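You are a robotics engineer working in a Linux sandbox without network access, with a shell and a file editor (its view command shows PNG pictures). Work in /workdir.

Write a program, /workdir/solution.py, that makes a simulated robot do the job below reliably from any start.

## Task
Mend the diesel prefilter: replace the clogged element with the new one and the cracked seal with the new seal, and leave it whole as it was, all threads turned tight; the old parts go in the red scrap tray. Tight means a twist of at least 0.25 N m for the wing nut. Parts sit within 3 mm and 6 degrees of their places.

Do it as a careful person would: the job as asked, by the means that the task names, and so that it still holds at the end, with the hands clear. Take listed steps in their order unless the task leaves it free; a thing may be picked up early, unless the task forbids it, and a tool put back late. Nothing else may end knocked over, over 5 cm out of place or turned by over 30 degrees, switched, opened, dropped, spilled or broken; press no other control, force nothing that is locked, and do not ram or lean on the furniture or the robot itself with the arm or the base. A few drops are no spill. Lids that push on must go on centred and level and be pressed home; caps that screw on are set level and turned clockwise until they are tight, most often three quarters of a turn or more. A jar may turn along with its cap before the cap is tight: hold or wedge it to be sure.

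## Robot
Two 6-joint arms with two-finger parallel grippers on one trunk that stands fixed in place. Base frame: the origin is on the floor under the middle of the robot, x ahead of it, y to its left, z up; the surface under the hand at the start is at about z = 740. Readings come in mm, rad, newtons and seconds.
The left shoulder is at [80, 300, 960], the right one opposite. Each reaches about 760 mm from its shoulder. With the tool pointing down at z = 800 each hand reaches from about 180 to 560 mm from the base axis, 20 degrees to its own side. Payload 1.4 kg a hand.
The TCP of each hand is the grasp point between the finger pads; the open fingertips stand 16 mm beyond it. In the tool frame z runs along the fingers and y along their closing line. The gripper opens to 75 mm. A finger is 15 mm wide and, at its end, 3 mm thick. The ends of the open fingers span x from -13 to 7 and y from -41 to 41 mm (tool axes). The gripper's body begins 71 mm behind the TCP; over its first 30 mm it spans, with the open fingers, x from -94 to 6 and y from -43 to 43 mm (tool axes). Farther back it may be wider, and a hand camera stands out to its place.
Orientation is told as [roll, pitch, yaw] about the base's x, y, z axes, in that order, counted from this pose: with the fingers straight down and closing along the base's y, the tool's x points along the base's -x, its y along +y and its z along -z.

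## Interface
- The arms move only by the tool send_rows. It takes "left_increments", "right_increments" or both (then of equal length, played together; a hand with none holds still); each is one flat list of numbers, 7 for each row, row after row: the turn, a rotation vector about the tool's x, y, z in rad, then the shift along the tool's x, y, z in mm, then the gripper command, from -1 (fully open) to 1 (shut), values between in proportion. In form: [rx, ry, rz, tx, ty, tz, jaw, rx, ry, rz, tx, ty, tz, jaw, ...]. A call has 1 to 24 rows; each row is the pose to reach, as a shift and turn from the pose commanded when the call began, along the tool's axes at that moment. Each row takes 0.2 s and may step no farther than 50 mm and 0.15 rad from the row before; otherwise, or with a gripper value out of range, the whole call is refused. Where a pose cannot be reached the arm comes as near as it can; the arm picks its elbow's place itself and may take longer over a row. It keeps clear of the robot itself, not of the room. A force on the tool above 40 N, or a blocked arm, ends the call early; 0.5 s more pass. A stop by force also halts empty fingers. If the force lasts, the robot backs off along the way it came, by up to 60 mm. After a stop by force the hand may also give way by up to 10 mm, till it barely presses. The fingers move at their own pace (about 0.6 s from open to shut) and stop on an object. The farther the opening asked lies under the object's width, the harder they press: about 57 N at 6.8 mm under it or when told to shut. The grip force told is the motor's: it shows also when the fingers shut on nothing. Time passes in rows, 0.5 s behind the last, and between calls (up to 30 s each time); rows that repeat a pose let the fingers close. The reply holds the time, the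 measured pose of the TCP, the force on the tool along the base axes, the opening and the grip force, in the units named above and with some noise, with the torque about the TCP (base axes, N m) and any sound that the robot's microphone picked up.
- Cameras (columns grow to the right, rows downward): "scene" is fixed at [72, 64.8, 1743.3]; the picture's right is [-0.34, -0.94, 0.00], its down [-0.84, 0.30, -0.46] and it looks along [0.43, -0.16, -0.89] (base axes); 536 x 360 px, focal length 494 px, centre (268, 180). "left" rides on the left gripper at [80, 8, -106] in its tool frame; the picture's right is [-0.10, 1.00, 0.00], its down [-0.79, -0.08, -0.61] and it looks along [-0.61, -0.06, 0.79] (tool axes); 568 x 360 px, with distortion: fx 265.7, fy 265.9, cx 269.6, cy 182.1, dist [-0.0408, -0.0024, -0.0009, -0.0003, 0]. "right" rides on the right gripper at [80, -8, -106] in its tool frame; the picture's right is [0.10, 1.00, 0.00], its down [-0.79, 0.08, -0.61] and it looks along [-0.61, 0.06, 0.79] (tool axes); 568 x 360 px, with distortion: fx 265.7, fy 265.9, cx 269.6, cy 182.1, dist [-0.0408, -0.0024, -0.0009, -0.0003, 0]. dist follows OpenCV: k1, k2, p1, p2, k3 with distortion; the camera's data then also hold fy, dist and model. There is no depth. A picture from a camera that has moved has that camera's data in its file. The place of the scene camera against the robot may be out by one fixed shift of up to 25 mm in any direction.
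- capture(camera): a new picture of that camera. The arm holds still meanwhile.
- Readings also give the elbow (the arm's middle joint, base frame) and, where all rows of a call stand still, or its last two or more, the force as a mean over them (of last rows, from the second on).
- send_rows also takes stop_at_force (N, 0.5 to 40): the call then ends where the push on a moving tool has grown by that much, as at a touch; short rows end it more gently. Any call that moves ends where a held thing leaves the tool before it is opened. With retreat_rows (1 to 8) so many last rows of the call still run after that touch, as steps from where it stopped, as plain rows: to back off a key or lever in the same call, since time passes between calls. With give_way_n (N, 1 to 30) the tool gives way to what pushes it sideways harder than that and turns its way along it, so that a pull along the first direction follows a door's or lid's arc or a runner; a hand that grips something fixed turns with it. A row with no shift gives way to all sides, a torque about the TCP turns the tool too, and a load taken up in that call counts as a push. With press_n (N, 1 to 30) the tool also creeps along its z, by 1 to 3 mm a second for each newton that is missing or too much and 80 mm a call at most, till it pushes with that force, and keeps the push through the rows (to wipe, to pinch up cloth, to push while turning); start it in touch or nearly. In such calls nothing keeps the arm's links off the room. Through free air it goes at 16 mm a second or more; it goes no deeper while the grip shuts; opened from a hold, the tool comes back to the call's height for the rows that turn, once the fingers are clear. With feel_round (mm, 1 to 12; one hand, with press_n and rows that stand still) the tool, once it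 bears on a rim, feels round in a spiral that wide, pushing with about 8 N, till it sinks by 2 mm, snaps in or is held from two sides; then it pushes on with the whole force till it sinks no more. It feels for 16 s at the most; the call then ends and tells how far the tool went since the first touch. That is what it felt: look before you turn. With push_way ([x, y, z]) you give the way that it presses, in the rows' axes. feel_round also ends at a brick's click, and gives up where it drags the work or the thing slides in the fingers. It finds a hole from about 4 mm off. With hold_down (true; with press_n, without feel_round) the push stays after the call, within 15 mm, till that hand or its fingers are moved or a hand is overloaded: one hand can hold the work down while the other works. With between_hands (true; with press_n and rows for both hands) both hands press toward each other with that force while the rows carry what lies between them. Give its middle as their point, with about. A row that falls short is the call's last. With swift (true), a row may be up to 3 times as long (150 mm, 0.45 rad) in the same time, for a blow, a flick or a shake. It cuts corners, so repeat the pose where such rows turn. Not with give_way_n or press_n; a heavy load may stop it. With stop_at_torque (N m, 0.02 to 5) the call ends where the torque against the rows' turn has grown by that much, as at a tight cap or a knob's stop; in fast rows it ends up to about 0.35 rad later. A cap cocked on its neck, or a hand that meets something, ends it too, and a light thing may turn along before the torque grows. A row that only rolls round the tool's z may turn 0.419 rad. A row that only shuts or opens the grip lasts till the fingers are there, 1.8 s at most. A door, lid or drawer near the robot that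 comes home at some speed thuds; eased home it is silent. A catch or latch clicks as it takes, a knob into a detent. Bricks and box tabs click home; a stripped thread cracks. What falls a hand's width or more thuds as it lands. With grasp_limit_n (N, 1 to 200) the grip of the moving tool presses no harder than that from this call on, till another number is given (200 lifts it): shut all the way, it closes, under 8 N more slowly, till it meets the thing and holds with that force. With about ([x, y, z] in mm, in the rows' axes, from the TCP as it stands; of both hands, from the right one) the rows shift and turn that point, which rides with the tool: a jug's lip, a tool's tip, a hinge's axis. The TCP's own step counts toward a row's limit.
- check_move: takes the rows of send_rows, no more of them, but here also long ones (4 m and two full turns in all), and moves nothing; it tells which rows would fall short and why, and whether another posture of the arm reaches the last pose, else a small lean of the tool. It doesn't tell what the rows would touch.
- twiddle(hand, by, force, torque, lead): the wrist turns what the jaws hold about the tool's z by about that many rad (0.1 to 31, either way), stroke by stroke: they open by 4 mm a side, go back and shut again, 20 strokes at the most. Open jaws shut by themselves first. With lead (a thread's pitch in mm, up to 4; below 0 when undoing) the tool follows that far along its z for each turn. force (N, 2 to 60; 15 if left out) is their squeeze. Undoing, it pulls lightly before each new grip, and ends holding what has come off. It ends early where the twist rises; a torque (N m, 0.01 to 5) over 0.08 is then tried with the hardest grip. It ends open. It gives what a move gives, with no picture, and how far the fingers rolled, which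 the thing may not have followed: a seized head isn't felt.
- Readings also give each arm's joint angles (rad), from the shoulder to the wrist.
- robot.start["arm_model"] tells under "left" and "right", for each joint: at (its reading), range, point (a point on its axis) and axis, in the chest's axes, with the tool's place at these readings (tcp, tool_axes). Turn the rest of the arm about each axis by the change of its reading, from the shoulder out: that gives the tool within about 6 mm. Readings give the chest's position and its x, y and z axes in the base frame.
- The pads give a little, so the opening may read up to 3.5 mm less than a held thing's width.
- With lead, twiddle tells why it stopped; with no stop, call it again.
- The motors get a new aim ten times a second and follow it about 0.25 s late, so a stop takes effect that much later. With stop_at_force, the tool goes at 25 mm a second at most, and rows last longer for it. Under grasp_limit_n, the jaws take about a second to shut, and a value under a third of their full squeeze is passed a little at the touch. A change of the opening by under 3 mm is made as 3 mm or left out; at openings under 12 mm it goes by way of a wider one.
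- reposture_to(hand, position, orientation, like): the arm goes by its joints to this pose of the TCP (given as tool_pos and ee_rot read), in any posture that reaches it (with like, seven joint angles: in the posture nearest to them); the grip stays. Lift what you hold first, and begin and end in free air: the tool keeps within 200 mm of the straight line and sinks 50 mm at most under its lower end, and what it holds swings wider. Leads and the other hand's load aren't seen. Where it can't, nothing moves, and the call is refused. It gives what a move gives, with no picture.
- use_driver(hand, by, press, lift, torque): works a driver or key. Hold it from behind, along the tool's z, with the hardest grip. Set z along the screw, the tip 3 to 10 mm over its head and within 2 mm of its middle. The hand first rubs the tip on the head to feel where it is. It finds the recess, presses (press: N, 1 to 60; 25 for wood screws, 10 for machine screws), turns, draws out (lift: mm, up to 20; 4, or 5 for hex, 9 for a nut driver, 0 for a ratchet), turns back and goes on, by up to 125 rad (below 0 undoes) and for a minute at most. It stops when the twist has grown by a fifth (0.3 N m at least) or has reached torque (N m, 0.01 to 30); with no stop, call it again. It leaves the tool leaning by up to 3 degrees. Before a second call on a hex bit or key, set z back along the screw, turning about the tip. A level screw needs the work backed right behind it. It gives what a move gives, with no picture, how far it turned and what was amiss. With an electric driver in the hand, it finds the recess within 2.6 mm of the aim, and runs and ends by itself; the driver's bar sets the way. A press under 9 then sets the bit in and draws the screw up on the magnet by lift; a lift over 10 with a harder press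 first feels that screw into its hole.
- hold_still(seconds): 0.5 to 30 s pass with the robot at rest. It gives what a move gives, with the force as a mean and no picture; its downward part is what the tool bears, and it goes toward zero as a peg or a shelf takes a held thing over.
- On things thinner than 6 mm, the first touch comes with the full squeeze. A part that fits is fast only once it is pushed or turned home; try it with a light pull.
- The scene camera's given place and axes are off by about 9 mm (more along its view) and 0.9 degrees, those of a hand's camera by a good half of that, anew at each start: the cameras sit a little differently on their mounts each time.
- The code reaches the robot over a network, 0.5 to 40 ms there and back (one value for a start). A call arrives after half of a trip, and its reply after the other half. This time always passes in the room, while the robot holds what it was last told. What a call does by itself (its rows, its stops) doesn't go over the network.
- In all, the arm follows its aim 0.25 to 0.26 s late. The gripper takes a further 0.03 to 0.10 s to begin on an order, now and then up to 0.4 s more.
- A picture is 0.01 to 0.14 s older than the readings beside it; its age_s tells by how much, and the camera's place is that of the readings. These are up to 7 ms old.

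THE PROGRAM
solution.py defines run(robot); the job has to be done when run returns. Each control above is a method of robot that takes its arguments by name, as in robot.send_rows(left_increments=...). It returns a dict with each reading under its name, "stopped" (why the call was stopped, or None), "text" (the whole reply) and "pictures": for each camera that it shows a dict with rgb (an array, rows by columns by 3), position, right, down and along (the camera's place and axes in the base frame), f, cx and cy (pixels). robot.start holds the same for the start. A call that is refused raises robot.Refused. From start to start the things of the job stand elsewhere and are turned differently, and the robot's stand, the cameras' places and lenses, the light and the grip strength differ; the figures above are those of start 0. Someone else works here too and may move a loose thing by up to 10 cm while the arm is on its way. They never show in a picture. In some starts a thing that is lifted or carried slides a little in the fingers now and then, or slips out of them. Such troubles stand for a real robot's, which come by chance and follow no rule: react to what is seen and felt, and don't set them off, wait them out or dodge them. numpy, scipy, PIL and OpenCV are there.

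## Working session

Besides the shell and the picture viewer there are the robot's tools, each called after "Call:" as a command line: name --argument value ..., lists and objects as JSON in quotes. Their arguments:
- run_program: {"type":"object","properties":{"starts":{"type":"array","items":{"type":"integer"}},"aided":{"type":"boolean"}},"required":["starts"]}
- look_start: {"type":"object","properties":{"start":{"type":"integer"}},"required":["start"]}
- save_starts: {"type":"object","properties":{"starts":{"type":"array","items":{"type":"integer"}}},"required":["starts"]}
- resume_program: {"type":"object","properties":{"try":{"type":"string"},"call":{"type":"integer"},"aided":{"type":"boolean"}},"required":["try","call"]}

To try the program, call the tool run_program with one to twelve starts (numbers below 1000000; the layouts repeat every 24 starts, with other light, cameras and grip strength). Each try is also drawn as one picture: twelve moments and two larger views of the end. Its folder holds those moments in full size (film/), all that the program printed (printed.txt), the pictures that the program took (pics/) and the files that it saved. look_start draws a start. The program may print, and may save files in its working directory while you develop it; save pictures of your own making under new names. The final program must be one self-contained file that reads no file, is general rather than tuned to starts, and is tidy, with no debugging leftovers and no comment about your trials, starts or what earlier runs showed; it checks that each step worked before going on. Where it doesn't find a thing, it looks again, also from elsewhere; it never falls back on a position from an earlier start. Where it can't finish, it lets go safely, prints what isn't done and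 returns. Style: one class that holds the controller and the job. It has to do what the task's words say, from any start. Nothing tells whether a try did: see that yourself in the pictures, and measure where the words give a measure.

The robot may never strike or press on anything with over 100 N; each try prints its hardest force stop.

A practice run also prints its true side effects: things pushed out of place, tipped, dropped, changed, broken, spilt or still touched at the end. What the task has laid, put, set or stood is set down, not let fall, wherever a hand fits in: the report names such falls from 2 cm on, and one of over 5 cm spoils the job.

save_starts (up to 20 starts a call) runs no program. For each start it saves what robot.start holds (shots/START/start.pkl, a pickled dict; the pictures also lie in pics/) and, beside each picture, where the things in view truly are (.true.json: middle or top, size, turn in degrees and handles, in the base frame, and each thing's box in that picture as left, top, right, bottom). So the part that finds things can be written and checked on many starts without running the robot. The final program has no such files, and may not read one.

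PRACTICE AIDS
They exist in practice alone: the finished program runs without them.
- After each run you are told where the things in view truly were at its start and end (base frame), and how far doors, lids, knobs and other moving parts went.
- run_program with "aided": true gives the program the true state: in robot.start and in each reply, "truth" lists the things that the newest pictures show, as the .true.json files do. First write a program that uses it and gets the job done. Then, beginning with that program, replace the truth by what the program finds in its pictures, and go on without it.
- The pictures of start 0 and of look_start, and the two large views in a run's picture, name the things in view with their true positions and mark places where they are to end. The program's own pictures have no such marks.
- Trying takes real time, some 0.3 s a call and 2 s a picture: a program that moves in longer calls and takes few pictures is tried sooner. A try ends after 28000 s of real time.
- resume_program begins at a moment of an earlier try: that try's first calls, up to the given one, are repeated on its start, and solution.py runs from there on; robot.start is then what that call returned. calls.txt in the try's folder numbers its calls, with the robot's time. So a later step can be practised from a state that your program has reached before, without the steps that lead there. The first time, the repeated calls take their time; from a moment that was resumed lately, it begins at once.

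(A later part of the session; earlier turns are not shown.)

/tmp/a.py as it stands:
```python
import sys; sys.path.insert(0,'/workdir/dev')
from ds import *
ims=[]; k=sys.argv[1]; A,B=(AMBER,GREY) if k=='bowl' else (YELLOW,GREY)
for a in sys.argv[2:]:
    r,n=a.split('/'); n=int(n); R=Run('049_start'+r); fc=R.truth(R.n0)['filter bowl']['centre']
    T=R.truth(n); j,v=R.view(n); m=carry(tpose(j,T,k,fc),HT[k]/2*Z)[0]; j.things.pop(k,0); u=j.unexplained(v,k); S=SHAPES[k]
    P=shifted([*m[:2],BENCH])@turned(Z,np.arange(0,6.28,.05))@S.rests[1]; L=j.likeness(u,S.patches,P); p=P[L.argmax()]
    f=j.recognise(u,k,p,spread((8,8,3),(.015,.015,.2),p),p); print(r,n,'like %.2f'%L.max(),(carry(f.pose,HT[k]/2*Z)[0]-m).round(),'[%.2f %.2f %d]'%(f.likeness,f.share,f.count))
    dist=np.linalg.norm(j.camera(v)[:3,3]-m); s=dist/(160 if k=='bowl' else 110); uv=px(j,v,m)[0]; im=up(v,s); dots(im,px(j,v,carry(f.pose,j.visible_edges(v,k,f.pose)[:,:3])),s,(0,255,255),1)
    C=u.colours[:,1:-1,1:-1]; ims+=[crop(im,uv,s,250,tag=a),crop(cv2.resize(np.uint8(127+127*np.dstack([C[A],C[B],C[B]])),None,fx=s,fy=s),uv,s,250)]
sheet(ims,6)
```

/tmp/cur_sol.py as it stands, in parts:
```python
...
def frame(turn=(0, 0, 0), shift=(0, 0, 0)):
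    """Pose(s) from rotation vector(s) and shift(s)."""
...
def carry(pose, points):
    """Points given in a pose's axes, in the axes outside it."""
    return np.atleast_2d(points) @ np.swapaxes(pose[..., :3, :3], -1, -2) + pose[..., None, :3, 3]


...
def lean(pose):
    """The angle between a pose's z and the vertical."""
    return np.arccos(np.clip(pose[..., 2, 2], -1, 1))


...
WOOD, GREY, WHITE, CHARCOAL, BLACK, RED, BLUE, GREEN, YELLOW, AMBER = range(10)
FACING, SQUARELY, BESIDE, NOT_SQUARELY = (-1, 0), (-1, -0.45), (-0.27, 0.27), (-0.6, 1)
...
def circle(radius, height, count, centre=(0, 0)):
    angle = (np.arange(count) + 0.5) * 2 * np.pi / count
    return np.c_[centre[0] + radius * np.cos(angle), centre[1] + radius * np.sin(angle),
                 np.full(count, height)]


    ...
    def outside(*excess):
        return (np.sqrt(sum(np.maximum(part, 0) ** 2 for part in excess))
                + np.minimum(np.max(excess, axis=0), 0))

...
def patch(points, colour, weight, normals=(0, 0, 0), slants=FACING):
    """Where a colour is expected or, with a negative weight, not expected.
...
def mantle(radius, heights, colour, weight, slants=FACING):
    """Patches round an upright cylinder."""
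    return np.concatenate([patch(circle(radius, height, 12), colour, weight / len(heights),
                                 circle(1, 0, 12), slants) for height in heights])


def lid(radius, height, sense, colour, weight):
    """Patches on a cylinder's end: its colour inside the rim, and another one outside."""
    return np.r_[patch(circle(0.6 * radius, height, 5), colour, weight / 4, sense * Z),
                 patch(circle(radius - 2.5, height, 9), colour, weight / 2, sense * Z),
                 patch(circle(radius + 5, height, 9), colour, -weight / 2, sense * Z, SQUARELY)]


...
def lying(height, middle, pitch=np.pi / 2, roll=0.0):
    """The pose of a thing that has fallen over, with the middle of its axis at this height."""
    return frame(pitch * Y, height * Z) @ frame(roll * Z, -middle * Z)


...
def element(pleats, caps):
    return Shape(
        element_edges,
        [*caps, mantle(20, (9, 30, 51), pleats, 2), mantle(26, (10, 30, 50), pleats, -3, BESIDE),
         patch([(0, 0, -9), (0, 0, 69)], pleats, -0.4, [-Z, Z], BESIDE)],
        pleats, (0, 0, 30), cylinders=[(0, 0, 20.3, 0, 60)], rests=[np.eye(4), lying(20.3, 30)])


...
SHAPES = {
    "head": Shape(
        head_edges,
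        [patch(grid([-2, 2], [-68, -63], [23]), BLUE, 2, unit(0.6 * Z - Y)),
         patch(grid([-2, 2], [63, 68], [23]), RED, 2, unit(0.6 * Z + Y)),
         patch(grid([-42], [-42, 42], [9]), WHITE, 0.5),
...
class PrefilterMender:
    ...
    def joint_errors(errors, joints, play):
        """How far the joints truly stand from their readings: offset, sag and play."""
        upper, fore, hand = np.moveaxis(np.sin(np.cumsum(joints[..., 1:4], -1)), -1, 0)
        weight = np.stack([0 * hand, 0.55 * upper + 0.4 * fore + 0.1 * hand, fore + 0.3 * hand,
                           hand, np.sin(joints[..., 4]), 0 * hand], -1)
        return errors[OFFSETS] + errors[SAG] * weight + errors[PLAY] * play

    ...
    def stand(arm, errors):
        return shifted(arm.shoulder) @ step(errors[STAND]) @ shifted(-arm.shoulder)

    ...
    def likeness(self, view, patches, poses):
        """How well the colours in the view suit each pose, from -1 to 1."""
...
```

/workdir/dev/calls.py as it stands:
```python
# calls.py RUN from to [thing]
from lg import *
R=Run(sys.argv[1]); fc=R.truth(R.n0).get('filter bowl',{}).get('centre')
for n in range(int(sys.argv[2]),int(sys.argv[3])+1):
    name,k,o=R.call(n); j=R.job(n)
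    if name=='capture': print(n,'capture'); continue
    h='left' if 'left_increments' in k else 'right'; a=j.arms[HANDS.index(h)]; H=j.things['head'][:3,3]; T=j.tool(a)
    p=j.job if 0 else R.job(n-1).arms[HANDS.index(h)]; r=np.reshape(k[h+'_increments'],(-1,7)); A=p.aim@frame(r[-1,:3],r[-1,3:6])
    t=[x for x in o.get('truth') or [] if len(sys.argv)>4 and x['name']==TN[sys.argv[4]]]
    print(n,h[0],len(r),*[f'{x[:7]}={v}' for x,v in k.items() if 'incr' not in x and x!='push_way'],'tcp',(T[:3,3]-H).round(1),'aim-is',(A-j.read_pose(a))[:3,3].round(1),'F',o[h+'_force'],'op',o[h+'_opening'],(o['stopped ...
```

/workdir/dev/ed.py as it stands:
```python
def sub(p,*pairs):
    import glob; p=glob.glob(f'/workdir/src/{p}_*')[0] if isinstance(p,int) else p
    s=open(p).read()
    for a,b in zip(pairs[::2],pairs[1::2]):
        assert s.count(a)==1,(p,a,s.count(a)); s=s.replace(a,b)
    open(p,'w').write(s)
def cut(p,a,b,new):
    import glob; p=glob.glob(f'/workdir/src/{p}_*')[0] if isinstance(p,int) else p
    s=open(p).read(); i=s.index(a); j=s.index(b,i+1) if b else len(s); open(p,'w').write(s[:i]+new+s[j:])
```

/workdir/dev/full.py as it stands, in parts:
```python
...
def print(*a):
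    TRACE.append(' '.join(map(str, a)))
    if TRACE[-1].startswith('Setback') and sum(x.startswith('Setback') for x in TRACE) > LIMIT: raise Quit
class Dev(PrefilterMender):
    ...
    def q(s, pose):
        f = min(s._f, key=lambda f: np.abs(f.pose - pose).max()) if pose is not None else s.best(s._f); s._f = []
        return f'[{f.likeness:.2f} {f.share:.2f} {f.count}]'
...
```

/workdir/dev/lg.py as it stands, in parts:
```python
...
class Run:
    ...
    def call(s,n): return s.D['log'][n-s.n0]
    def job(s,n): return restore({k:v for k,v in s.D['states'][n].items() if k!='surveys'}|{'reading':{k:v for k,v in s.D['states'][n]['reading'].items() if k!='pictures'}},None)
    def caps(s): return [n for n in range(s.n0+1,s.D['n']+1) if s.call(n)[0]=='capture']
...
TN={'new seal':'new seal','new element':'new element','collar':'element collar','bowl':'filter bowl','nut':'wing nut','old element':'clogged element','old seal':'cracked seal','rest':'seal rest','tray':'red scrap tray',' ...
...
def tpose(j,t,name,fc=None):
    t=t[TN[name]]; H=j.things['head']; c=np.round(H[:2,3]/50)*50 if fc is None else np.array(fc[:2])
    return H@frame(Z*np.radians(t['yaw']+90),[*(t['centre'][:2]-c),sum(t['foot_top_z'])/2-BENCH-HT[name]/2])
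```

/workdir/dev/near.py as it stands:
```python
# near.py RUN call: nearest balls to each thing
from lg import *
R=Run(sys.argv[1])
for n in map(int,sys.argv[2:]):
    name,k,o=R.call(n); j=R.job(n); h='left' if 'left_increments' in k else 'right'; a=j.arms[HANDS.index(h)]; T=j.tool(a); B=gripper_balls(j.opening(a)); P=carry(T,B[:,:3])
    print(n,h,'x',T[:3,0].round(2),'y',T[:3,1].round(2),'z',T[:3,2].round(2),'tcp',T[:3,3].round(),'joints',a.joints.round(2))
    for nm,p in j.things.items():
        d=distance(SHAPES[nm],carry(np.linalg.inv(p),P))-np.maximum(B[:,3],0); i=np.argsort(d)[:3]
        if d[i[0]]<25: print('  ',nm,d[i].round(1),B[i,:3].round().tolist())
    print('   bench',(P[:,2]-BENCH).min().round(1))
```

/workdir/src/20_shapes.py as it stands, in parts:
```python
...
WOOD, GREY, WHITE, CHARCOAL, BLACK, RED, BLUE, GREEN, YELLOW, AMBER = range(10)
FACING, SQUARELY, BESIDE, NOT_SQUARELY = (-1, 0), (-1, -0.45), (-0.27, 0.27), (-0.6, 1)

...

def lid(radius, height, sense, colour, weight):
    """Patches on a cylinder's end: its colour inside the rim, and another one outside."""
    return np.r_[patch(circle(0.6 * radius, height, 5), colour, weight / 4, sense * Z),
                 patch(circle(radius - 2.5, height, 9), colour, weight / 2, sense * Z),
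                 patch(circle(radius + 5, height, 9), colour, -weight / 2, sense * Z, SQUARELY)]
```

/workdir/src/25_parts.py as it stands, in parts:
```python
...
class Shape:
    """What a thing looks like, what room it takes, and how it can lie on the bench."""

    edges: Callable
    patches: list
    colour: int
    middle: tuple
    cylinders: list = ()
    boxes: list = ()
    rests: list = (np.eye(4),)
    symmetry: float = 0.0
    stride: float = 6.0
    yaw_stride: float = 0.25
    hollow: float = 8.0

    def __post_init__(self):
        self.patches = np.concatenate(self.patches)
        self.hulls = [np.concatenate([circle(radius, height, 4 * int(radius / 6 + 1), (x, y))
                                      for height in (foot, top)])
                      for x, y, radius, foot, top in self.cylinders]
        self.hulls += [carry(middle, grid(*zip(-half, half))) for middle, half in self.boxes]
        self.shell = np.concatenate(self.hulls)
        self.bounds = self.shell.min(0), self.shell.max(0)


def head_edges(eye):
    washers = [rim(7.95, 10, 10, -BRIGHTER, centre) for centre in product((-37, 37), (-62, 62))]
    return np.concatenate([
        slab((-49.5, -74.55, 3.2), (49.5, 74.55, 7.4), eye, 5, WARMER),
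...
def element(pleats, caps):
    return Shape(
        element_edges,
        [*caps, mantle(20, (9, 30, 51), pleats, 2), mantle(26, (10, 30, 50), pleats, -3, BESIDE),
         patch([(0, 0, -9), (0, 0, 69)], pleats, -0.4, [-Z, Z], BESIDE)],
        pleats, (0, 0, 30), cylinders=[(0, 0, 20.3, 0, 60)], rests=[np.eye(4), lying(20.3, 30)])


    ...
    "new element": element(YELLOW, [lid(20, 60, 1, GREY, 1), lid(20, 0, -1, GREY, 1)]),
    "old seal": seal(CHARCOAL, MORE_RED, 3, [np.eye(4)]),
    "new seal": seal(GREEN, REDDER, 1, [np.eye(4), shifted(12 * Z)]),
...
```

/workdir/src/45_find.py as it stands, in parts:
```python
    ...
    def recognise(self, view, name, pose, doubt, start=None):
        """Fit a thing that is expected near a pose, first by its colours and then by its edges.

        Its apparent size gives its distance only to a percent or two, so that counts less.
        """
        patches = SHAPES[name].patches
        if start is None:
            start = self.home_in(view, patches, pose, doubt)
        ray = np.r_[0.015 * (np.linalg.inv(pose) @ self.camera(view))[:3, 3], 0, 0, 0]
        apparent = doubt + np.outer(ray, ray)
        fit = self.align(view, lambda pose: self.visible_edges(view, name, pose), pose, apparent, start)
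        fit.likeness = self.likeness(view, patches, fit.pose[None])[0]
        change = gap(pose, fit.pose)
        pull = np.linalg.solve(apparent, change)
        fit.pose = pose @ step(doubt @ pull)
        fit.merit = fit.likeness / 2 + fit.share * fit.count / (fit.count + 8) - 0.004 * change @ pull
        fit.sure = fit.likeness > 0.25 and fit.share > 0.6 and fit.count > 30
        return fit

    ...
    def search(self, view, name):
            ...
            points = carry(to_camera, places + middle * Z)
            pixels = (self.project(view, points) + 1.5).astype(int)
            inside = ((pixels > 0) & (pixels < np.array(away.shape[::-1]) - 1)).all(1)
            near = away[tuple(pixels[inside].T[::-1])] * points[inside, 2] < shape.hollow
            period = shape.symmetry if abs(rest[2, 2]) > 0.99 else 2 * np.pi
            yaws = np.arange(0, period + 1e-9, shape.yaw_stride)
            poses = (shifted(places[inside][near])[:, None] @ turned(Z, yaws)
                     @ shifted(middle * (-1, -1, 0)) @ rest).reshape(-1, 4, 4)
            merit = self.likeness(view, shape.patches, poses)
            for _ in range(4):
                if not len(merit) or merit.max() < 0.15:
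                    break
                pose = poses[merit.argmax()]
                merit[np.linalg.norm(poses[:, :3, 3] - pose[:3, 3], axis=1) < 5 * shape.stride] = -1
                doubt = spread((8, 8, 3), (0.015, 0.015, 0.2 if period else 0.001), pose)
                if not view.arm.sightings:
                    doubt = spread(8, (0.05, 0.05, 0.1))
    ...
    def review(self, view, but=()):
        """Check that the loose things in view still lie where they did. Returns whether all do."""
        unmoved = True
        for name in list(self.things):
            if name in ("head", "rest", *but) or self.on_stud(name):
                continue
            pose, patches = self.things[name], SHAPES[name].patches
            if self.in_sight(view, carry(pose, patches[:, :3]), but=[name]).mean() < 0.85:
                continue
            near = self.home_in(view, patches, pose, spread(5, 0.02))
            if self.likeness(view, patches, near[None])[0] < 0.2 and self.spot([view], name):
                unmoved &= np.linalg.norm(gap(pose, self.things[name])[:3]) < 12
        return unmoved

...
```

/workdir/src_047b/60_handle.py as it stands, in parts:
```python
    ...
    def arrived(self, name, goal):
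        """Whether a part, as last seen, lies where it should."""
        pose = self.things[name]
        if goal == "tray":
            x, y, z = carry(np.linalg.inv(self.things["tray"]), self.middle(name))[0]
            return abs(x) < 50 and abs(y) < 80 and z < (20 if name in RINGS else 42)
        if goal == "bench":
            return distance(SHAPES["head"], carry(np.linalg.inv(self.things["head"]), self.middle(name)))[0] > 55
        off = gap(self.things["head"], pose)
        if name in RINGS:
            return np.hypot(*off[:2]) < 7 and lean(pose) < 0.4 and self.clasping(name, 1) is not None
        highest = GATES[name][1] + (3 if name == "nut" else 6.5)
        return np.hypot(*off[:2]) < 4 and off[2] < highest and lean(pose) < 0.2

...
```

View /tmp/m.png

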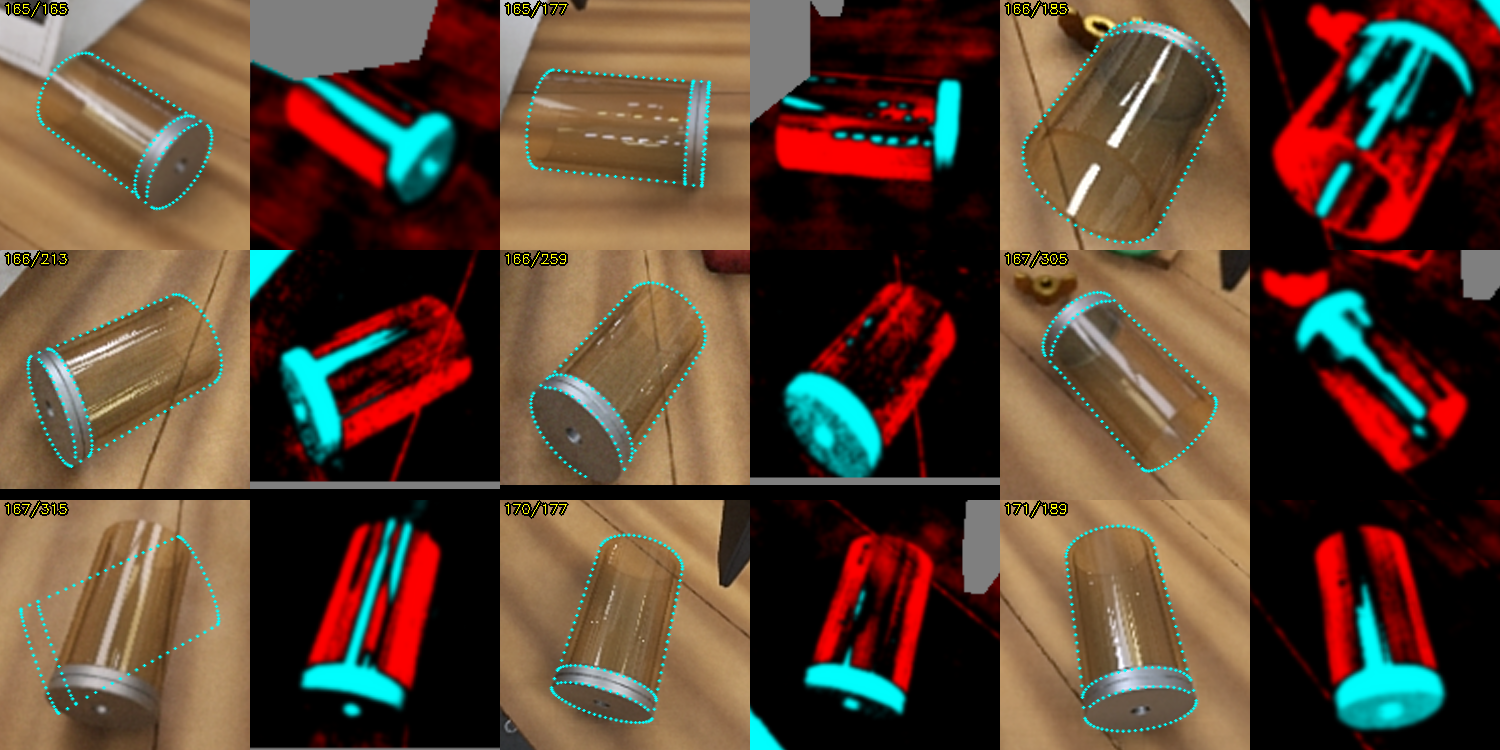

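```bash
cd /workdir/dev; grep -n -A6 '"collar": Shape' ../src_046/25_parts.py; grep -n -A4 '"bowl": Shape' ../src_046/25_parts.py; python /tmp/a.py 'new element' 165/272 169/294 169/312 169/329 171/352 172/204 172/226 172/231
```

```text
173:    "collar": Shape(
174-        collar_edges,
175-        [patch(circle(9.5, 19, 8), WHITE, 1), patch(circle(14, 2, 10), GREY, 1),
176-         patch(circle(23, 1, 12), GREY, -1.5), patch([0, 0, 19], WHITE, -0.2, Z)],
177-        GREY, (0, 0, 7), cylinders=[(0, 0, 17, 0, 3), (0, 0, 12, 3, 19)], stride=4),
178-    "bowl": Shape(
179-        bowl_edges, [lid(29, 89, 1, GREY, 2), mantle(27, [87], GREY, 0.5),
178:    "bowl": Shape(
179-        bowl_edges, [lid(29, 89, 1, GREY, 2), mantle(27, [87], GREY, 0.5),
180-                     mantle(27, (20, 60), GREY, -0.5)],
181-        GREY, (0, 0, 86), cylinders=[(0, 0, 27.8, 0, 92)]),
182-    "old element": element(BLACK, [
165 272 like 0.55 [ 4. -2. -2.] [0.59 0.41 33]
169 294 like 0.36 [ 4.  2. -4.] [0.23 0.61 49]
169 312 like 0.28 [-1.  1.  1.] [0.21 0.21 16]
169 329 like 0.42 [-2. -1. -3.] [0.30 0.36 29]
171 352 like 0.64 [-2.  1. -2.] [0.50 0.32 25]
172 204 like 0.47 [ 2. -1.  2.] [0.50 0.50 40]
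172 226 like 0.50 [-1. -2. -2.] [0.08 0.27 22]
172 231 like 0.25 [ 3. -3.  4.] [-0.19 0.29 24]
```

View /tmp/m.png

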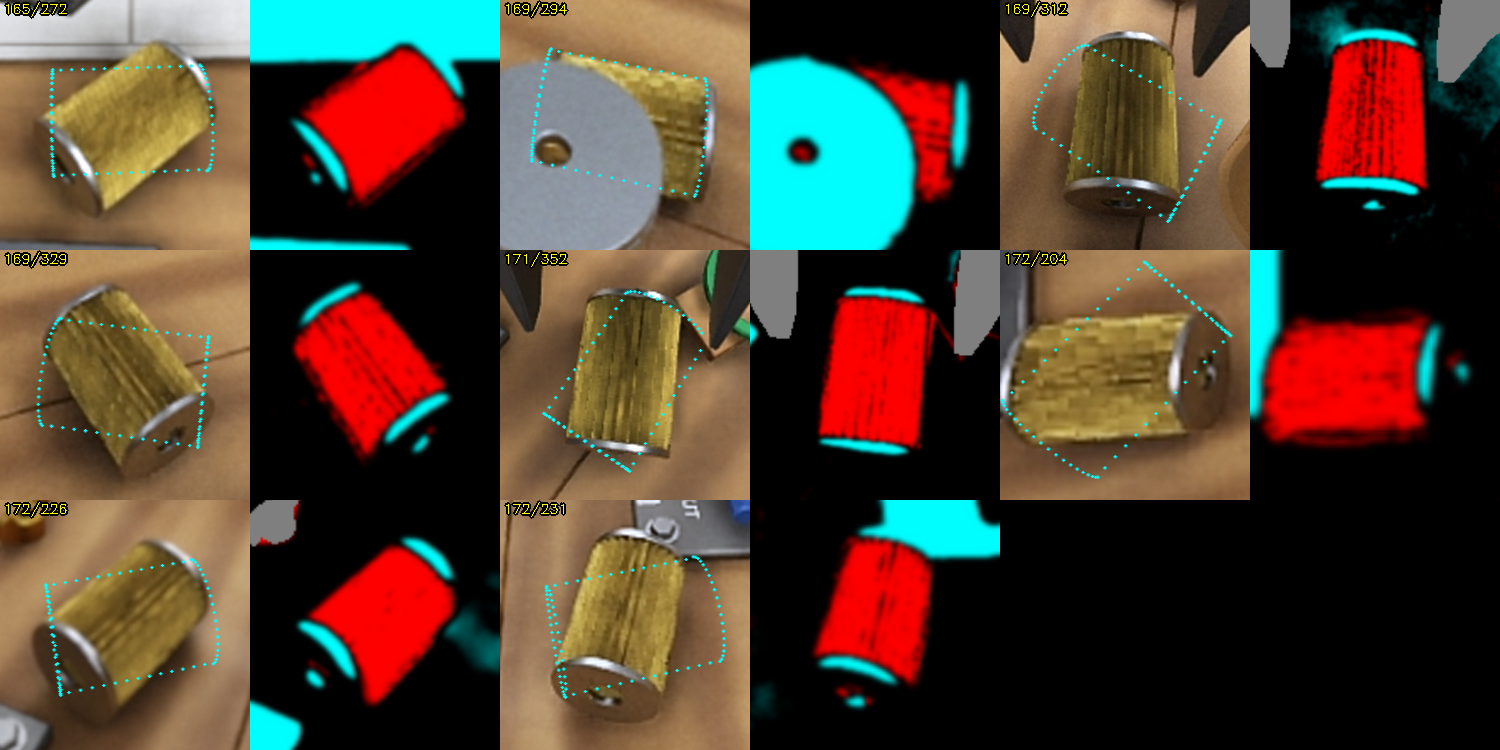

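```bash
cd /workdir/dev; cat > /tmp/e.py <<'E'
import sys; sys.path.insert(0,'/workdir/dev')
from ed import *
sub(20,'FACING, SQUARELY, BESIDE, NOT_SQUARELY = (-1, 0), (-1, -0.45), (-0.27, 0.27), (-0.6, 1)','FACING, SQUARELY, BESIDE = (-1, 0), (-1, -0.35), (-0.27, 0.27)')
cut(20,'def lid(',None,'''def lid(radius, height, colour, weight):
    """Patches on a cylinder's top: its colour inside the rim, and another one outside."""
    return np.r_[patch(circle(0.6 * radius, height, 5), colour, weight / 4, Z),
                 patch(circle(radius - 2.5, height, 9), colour, weight / 2, Z),
                 patch(circle(radius + 5, height, 9), colour, -weight / 2, Z)]
''')
cut(25,'''        [lid(29, 89, 1, GREY, 2)''','''    "old seal": seal''','''        [lid(29, 89, GREY, 2), mantle(27, [87], GREY, 0.5), mantle(27, (20, 60), GREY, -0.5)],
        GREY, (0, 0, 86), cylinders=[(0, 0, 27.8, 0, 92)], rests=[np.eye(4), lying(27.6, 46)],
        stride=5, yaw_stride=0.16, hollow=26,
        side_patches=[mantle(27.5, [87.5], GREY, 3, SQUARELY), mantle(35, [87], GREY, -1.5, BESIDE),
                      mantle(23, (6, 25, 45), AMBER, 2.5, BESIDE),
                      mantle(34, (6, 25, 45), AMBER, -1, BESIDE),
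                      patch(circle(15, 125, 6), GREY, -1), mantle(24, (25, 50), GREY, -0.5, BESIDE)]),
    "old element": element(BLACK, [patch(circle(14, 60, 8), BLACK, -1, Z),
                                   patch(circle(2, 60, 3), BLACK, 0.4, Z)]),
    "new element": element(YELLOW, [lid(20, 60, GREY, 1)]),
''')
sub(25,'''    hollow: float = 8.0

    def __post_init__(self):
''','''    hollow: float = 8.0
    side_patches: list = ()

    def __post_init__(self):
        self.side_patches = np.concatenate(self.side_patches or self.patches)
''','''self.shell.min(0), self.shell.max(0)
''','''self.shell.min(0), self.shell.max(0)

    def looks(self, pose):
        """The patches for a pose: on its side, a thing's metal ends mirror the bench."""
        return self.side_patches if lean(pose) > 0.9 else self.patches
''','''rests=[np.eye(4), lying(20.3, 30)])''','''rests=[np.eye(4), lying(20.3, 30)],
        side_patches=[mantle(20, (7, 30, 53), pleats, 4), mantle(25, (5, 30, 55), pleats, -2, BESIDE),
                      mantle(20, (-4, 64), pleats, -2, SQUARELY)])''')
sub(45,'        patches = SHAPES[name].patches\n','        patches = SHAPES[name].looks(pose)\n','self.likeness(view, shape.patches, poses)','self.likeness(view, shape.looks(rest), poses)',
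'''            pose, patches = self.things[name], SHAPES[name].patches
''','''            pose = self.things[name]
            patches = SHAPES[name].looks(pose)
''')
E
python /tmp/e.py; ( python v9.py '049_*' 'new element' 6 > /tmp/o2 2>&1 &  python v9.py '04[79]_*' bowl 12 > /tmp/o1 2>&1; wait); cat /tmp/o1 /tmp/o2
```

```text
161 275 d319 False [ 20. -37.  -0.] lean 90 [0.69 0.33 29 0.60] | nearest [ 20. -37.  -0.] lean 90 [0.69 0.33 29 0.60] 90
166 216 d368 False [-19.  16.  -2.] lean 91 [0.50 0.33 43 0.51] | nearest [-19.  16.  -2.] lean 91 [0.50 0.33 43 0.51] 90
166 259 d300 True [-44. -69.   1.] lean 90 [0.72 0.77 43 1.00] | nearest [-44. -69.   1.] lean 90 [0.72 0.77 43 1.00] 90
166 268 d308 True [-46. -69.   1.] lean 90 [0.71 0.83 44 1.05] | nearest [-44. -70.   0.] lean 90 [0.62 0.69 38 0.81] 90
167 315 d323 True [ 7. 82.  2.] lean 90 [0.56 0.76 41 0.89] | nearest [ 7. 82.  2.] lean 90 [0.56 0.76 41 0.89] 90
{'miss': 2, 'good': 21, 'wrong': 3}
169 294 d313 False [-56.  83.   8.] lean 0 [0.27 0.25 16 0.30] | nearest [-36.   3.   9.] lean 0 [0.24 0.14 11 0.19] 90
169 303 d252 False [11. -1. -4.] lean 90 [0.39 0.46 38 0.56] | nearest [ 1. -2. -3.] lean 90 [0.39 0.37 30 0.48] 90
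{'miss': 2, 'good': 16}
```

```bash
cd /workdir/dev; cat > /tmp/a2.py <<'E'
import sys; sys.path.insert(0,'/workdir/dev')
from ds import *
for d in sorted(glob.glob('/workdir/runs/049_*'))+['/workdir/runs/041_start121']:
  R=Run(d.split('/')[-1])
  for k in ('nut','collar'):
    last=None
    for n in R.caps():
      t={x['name']:x for x in R.call(n)[2].get('truth') or []}.get(TN[k])
      if t and t['tilt']>10 and t['centre'][2]<770 and (last is None or np.abs(np.subtract(t['centre'],last)).max()>2): last=t['centre']; print(d[-3:],n,k,t['centre'],t['tilt'],t['yaw'],t['foot_top_z'],t['size'])
print(t)
E
python /tmp/a2.py
```

```text
167 109 nut [329.0, -188.0, 749.0] 90 -2.0 [733.0, 765.0] [46.0, 19.0, 23.0]
167 166 nut [345.0, -226.0, 749.0] 90 -76.0 [733.0, 765.0] [46.0, 19.0, 23.0]
167 181 nut [333.0, -225.0, 749.0] 90 -56.0 [733.0, 765.0] [46.0, 19.0, 23.0]
167 207 nut [340.0, -212.0, 749.0] 90 2.0 [733.0, 765.0] [46.0, 19.0, 23.0]
167 235 nut [346.0, -227.0, 749.0] 90 -105.0 [733.0, 765.0] [46.0, 19.0, 23.0]
167 437 collar [284.0, 94.0, 754.0] 107 57.0 [729.0, 780.0] [34.0, 34.0, 19.0]
167 459 collar [268.0, 105.0, 754.0] 107 -1.0 [729.0, 780.0] [34.0, 34.0, 19.0]
167 578 collar [264.0, 105.0, 754.0] 107 31.0 [729.0, 780.0] [34.0, 34.0, 19.0]
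167 618 collar [267.0, 103.0, 754.0] 107 2.0 [729.0, 780.0] [34.0, 34.0, 19.0]
168 124 nut [337.0, -123.0, 749.0] 90 35.0 [733.0, 765.0] [46.0, 19.0, 23.0]
168 142 nut [342.0, -140.0, 749.0] 90 85.0 [733.0, 765.0] [46.0, 19.0, 23.0]
168 164 nut [333.0, -142.0, 749.0] 90 -167.0 [733.0, 765.0] [46.0, 19.0, 23.0]
168 177 nut [356.0, -139.0, 749.0] 90 -164.0 [733.0, 765.0] [46.0, 19.0, 23.0]
168 198 nut [362.0, -137.0, 749.0] 90 -164.0 [733.0, 765.0] [46.0, 19.0, 23.0]
168 235 collar [407.0, -451.0, 749.0] 180 70.0 [740.0, 759.0] [34.0, 34.0, 19.0]
168 241 collar [396.0, -507.0, 749.0] 180 69.0 [740.0, 759.0] [34.0, 34.0, 19.0]
168 268 collar [420.0, -397.0, 754.0] 107 -71.0 [728.0, 780.0] [34.0, 34.0, 19.0]
168 287 collar [444.0, -362.0, 754.0] 107 -122.0 [729.0, 780.0] [34.0, 34.0, 19.0]
168 306 collar [459.0, -357.0, 754.0] 107 -77.0 [729.0, 780.0] [34.0, 34.0, 19.0]
168 344 collar [461.0, -363.0, 754.0] 107 -124.0 [729.0, 780.0] [34.0, 34.0, 19.0]
168 363 collar [413.0, -349.0, 754.0] 107 -151.0 [729.0, 780.0] [34.0, 34.0, 19.0]
168 382 collar [457.0, -356.0, 754.0] 107 -47.0 [729.0, 780.0] [34.0, 34.0, 19.0]
169 104 nut [237.0, 63.0, 749.0] 90 126.0 [733.0, 765.0] [46.0, 19.0, 23.0]
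169 169 nut [242.0, 82.0, 749.0] 90 0.0 [733.0, 765.0] [46.0, 19.0, 23.0]
169 228 collar [354.0, -271.0, 749.0] 180 73.0 [740.0, 759.0] [34.0, 34.0, 19.0]
169 253 collar [334.0, -331.0, 754.0] 107 -166.0 [732.0, 777.0] [34.0, 34.0, 19.0]
170 240 collar [287.0, 132.0, 754.0] 107 127.0 [730.0, 779.0] [34.0, 34.0, 19.0]
171 113 nut [428.0, -264.0, 749.0] 90 -81.0 [733.0, 765.0] [46.0, 19.0, 23.0]
171 255 collar [461.0, -363.0, 754.0] 107 -122.0 [732.0, 776.0] [34.0, 34.0, 19.0]
171 284 collar [470.0, -311.0, 754.0] 107 -164.0 [728.0, 780.0] [34.0, 34.0, 19.0]
171 307 collar [477.0, -304.0, 754.0] 107 40.0 [729.0, 780.0] [34.0, 34.0, 19.0]
121 445 nut [229.0, -154.0, 749.0] 90 -96.0 [733.0, 765.0] [46.0, 19.0, 23.0]
{'name': 'element collar', 'centre': [400.0, -49.0, 872.0], 'size': [34.0, 34.0, 19.0], 'yaw': -90.0, 'tilt': 0, 'foot_top_z': [863.0, 882.0]}
```

```bash
cd /workdir; f(){ echo "#### $1 $2"; sed -n "/== STEP $2/,/== STEP/p" runs/049_start$1/trace.txt | grep -v -E 'head (left|right)|spot .* False' | sed 's/  */ /g' | cut -c1-${4:-135} | tail -n +${5:-2} | head -$3; }; f 169 'new element' 16 135 7; f 170 'new element' 5 135 7; f 165 'new element' 4 135 7;  f 171 nut 14 135 4; cd dev; python calls.py 049_start166 309 316 collar;  python near.py 049_start170 214
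```

```text
#### 169 new element
Setback: the new element was tipped out
300 t499 spot new element True at [ 43.7 -123.9 20.9] lean 89 err [-0.3 -0.9 0.4] tilt 90
303 t503 measure new element True [0.49 0.69 55] at [ 45.7 -122.6 19.2] lean 89 err [ 1.7 0.4 -1.3] tilt 90
303 t503 PICK new element right grip 6 cost 6.1
306 t509 measure new element True [0.67 0.90 72] at [ 45.5 -124.6 8. ] lean 87 err [ 1.5 -1.6 -12.5] tilt 90
Setback: the new element or something near it has moved
309 t515 measure new element True [0.54 0.75 60] at [ 51.6 -123.3 9.4] lean 87 err [ 7.6 -0.3 -11.1] tilt 90
309 t515 PICK new element right grip 8 cost 14.6
312 t521 measure new element True [0.58 0.65 53] at [ 46.1 -130.3 10.3] lean 87 err [ 2.1 -7.3 -10.2] tilt 90
316 t526 picked 39.2
320 t534 load new element [0.30 0.59 48] change 0.6 2 open 39.2 at [ 1.7 -375.6 80.3] lean 24 err [10.7 2.4 3.3] tilt 29
322 t538 let go new element off [3.6 0.8 1.3] F [-1.8 0.4 3.6]
329 t546 measure new element True [0.35 0.63 52] at [ 35. -364.7 -1.4] lean 79 err [ 13. 0.3 -22.4] tilt 90
Setback: no hand can get at the new element
332 t549 measure new element True [0.75 0.72 59] at [ 34.3 -365.4 -1.8] lean 75 err [ 12.3 -0.4 -22.8] tilt 90
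Setback: no hand can get at the new element
#### 170 new element
Setback: the new element was tipped out
282 t484 spot new element True at [44.4 68.2 19. ] lean 90 err [ 5.4 -4.8 -8.5] tilt 88
285 t487 measure new element True [0.60 0.65 49] at [42.3 66.8 17.6] lean 90 err [ 3.3 -6.2 -9.9] tilt 88
Setback: no hand can get at the new element
288 t491 measure new element True [0.60 0.61 46] at [43.4 66. 16.8] lean 89 err [ 4.4 -7. -10.7] tilt 88
#### 165 new element
Setback: the new element was tipped out
263 t459 spot new element True at [ 95.2 -60. 17.7] lean 90 err [ 5.2 1. -2.8] tilt 90
266 t462 measure new element True [0.94 0.89 71] at [ 91.4 -57.9 15.8] lean 90 err [ 1.4 3.1 -4.7] tilt 90
Setback: no hand can get at the new element
#### 171 nut
Setback: the nut was tipped out
113 t200 spot nut True at [ 27.1 -165.3 8.9] lean 90 err [-0.9 -1.3 -0.1] tilt 90 yawerr -15
116 t204 measure nut True [0.87 0.86 57] at [ 27.2 -164.6 9.3] lean 90 err [-0.8 -0.6 0.3] tilt 90 yawerr -16
116 t204 PICK nut right grip 7 cost 10.5
119 t208 measure nut True [0.69 0.75 38] at [ 25.9 -164.7 10.3] lean 90 err [-2.1 -0.7 1.3] tilt 90 yawerr -5
124 t215 picked 44.3
127 t222 load nut [0.55 0.75 38] change 1.8 7 open 44.3 at [ 13.6 -178. 57.5] lean 28 err [-0.4 0. -0. ] tilt 26 yawerr 8
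130 t226 load nut [0.47 0.84 43] change 1.2 3 open 44.3 at [ 14.1 -177.8 57.6] lean 24 err [ 0.1 1.2 -0.4] tilt 26 yawerr 9
132 t230 !! stopped in row 3 (right hand): the held thing left the tool; the commanded pose @ set_down/set_down/glide
Setback: the nut has slipped out of the fingers
141 t243 spot nut True at [ 4.6 -179.6 12.5] lean 0 err [-2.4 -0.6 1. ] tilt 0 yawerr -1
144 t249 measure nut True [0.90 0.77 54] at [ 5.6 -178.8 12.9] lean 0 err [-1.4 0.2 1.4] tilt 0 yawerr -1
144 t249 == STEP bowl
309 capture
310 l 3 tcp [-124.4   23.3   71.9] aim-is [-26.5  25.6 -44.6] F [1.2, 8.3, 27.6] op 23.0  | [-120.   26.   65.] t6
311 l 3 tcp [-126.4   24.3   70.7] aim-is [-23.6  26.1 -44. ] F [2.7, 8.1, 27.6] op 23.0  | [-121.   25.   65.] t6
312 l 3 tcp [-125.9   22.6   70.5] aim-is [-24.7  27.1 -44. ] F [3.2, 8.3, 25.9] op 23.0  | [-121.   24.   65.] t6
313 l 3 tcp [-127.    22.9   70.7] aim-is [-23.6  26.8 -44.2] F [1.5, 6.4, 27.9] op 23.0  | [-122.   24.   65.] t6
314 l 3 tcp [-127.3   21.9   69.9] aim-is [-23.3  27.7 -43.4] F [2.2, 6.6, 28.1] op 23.0  | [-122.   23.   65.] t6
315 l 3 tcp [-128.3   21.6   70.2] aim-is [-22.2  28.  -43.7] F [4.3, 9.1, 28.2] op 23.0  | [-123.   23.   65.] t6
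316 l 3 tcp [-127.5   21.7   70.2] aim-is [-23.   27.9 -43.7] F [1.7, 7.3, 29.0] op 23.0  | [-123.   23.   65.] t6
214 left x [-0.72 -0.42  0.56] y [-0.5   0.87  0.  ] z [-0.48 -0.28 -0.83] tcp [245.  20. 797.] joints [-0.63  0.75  1.56  1.11  0.54 -1.07]
   collar [22.7 23.2 23.2] [[-6.0, 26.0, 16.0], [-6.0, 27.0, 16.0], [-6.0, -26.0, 16.0]]
   bench 39.8
```

```bash
cd /workdir/dev; python calls.py 049_start170 211 215 collar; python calls.py 049_start170 222 226 collar; python near.py 049_start170 224; python - <<'E'
from lg import *
R=Run('049_start170'); n,k,o=R.call(214); print(np.reshape(k['left_increments'],(-1,7))); print(o['text'][:900])
E
```

```text
211 l 18 tcp [-206.7  -33.1   70.2] aim-is [-0.5 -1.1 -1.7] F [1.8, -0.6, 2.2] op 51.1 
212 l 1 tcp [-206.7  -33.2   70.4] aim-is [-0.4 -1.  -1.9] F [1.5, -0.1, 1.2] op 51.1 
213 capture
214 l 3 tcp [-206.7  -32.9   56.8] aim-is [  0.5   3.7 -19.7] F [0.1, 0.4, 0.1] op 51.1 stopped in row 3 (left hand): the arm was blocked;
215 l 2 tcp [-206.7  -32.9   56.8] aim-is [0. 0. 0.] F [-1.5, 0.4, 0.3] op 51.1 
222 l 1 tcp [-207.5  -34.    70.4] aim-is [-0.6  0.9 -1.5] F [0.1, -0.6, 0.7] op 50.8 
223 capture
224 l 3 tcp [-205.3  -30.2   39.5] aim-is [-1.5  1.3 -2.3] F [-1.4, -1.6, 2.4] op 50.8 
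225 l 2 tcp [-206.7  -29.6   25.9] aim-is [-0.5  0.6 -3.1] F [0.6, 0.2, 1.8] op 50.8 
226 l 2 grasp_l=15 tcp [-207.1  -29.4   25. ] aim-is [-0.5  0.8 -2.2] F [-0.9, 1.1, 1.2] op 32.9  | [-212.  -30.   10.] t180
224 left x [-0.58 -0.59  0.56] y [-0.71  0.71  0.01] z [-0.4  -0.39 -0.83] tcp [246.  22. 779.] joints [-0.59  0.69  1.78  0.82  0.59 -1.33]
   nut [15.8 17.4 18.4] [[-39.0, -25.0, -22.0], [-32.0, -25.0, -14.0], [-47.0, -25.0, -30.0]]
   collar [ 9.2  9.6 10.4] [[-6.0, -25.0, 16.0], [-6.0, 25.0, 16.0], [-6.0, -27.0, 16.0]]
   bench 22.4
[[ -0.    -0.01   0.    -7.54   1.58   7.99  -0.33]
 [ -0.    -0.01   0.01 -14.08   2.53  15.98  -0.33]
 [ -0.    -0.01   0.   -20.6    3.42  23.98  -0.33]]
clock: 382.5
left_tool_pos: [241.6, 19.5, 799.8]
left_ee_rot: [0.009, 0.606, 0.524]
left_force: [0.1, 0.4, 0.1]
left_wrist_torque: [0.0, -0.01, 0.01]
left_opening: 51.1
left_finger_force: 0.1
left_joint angles: [0.632, 0.754, 0.0, 1.798, 0.873, 1.026, 1.073]
left_elbow: [221.8, 181.1, 1153.2]
right_tool_pos: [267.4, -436.0, 1001.4]
right_ee_rot: [-0.005, -0.171, -0.283]
right_force: [1.2, 1.0, 0.0]
right_wrist_torque: [0.01, 0.0, -0.01]
right_opening: 75.0
right_finger_force: 0.1
right_joint angles: [-0.56, -0.082, 0.0, 1.803, 1.255, 1.529, -0.274]
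right_elbow: [59.1, -299.1, 1222.8]
left joints allow a turn about the tool's z of: [3.316, -0.873]
the left forearm leant on something, up to 23 N
chest position: [0.0, -0.0, 959.7]
chest axes: [[1.0, 0.0, 0.0], [0.0, 1.0, 0.0], [0.0, 0.0, 1.0]]
stops so far: 1
stopped in row 3 (left hand): the arm was blocked; the commanded pose is now the m
```

```bash
cd /workdir/dev; python - <<'E'
from lg import *
R=Run('049_start170')
for n in (214,224,226):
  j=R.job(n); a=j.arms[1]; q=a.joints+j.joint_errors(a.errors,a.joints,a.play); p=np.cumsum(q[1:4]); out=a.links[0]+np.cumsum(np.sin(p)*a.links[1:]); up=np.cumsum(np.cos(p)*a.links[1:])
  P=carry(j.stand(a,a.errors)@frame(q[0]*Z,a.shoulder),np.c_[out,0*out,up]); print(n,P.round().tolist(),'stud',(j.things['head'][:3,3]+161*Z).round())
print(a.links,a.wrist,a.limits)
import re
for d in sorted(glob.glob('/workdir/runs/04[1679]*')):
  R=Run(d.split('/')[-1])
  for n in range(R.n0+1,R.D['n']+1):
    t=R.call(n)[2]['text']
    for l in t.split('\n'):
      if 'leant' in l or 'brush' in l or 'touch' in l: print(d[-12:],n,l[:100])
E
```

```text
214 [[219.0, 179.0, 1150.0], [373.0, 72.0, 981.0], [357.0, 84.0, 910.0]] stud [452.  53. 901.]
224 [[213.0, 193.0, 1162.0], [347.0, 107.0, 966.0], [339.0, 114.0, 892.0]] stud [452.  53. 901.]
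226 [[219.0, 188.0, 1155.0], [345.0, 107.0, 952.0], [337.0, 114.0, 879.0]] stud [452.  53. 901.]
[ 20.   264.   252.32  73.99] [ -43.96    0.02 -166.33] [[-3.02 -1.54 -0.2  -1.3  -1.54 -2.06]
 [ 2.58  2.06  2.81  1.78  1.54  2.06]]
049_start168 188 the right forearm leant on something, up to 12 N
049_start168 189 the right forearm leant on something, up to 10 N
049_start168 190 the right forearm leant on something, up to 8 N
049_start168 191 the right forearm leant on something, up to 6 N
049_start168 192 the right forearm leant on something, up to 6 N
049_start168 193 the right forearm leant on something, up to 7 N
049_start168 194 the right forearm leant on something, up to 6 N
049_start170 214 the left forearm leant on something, up to 23 N
```

```bash
cd /workdir; ls runs/049_start170/film | head -20; sed -n '212,215p' runs/049_start170/calls.txt | cut -c1-200
```

```text
00_0s.png
01_23s.png
02_49s.png
03_78s.png
04_101s.png
05_127s.png
06_163s.png
07_207s.png
08_262s.png
09_332s.png
10_411s.png
11_494s.png
212 381.2 s send_rows
213 381.2 s capture
214 382.5 s send_rows
215 383.4 s send_rows
```

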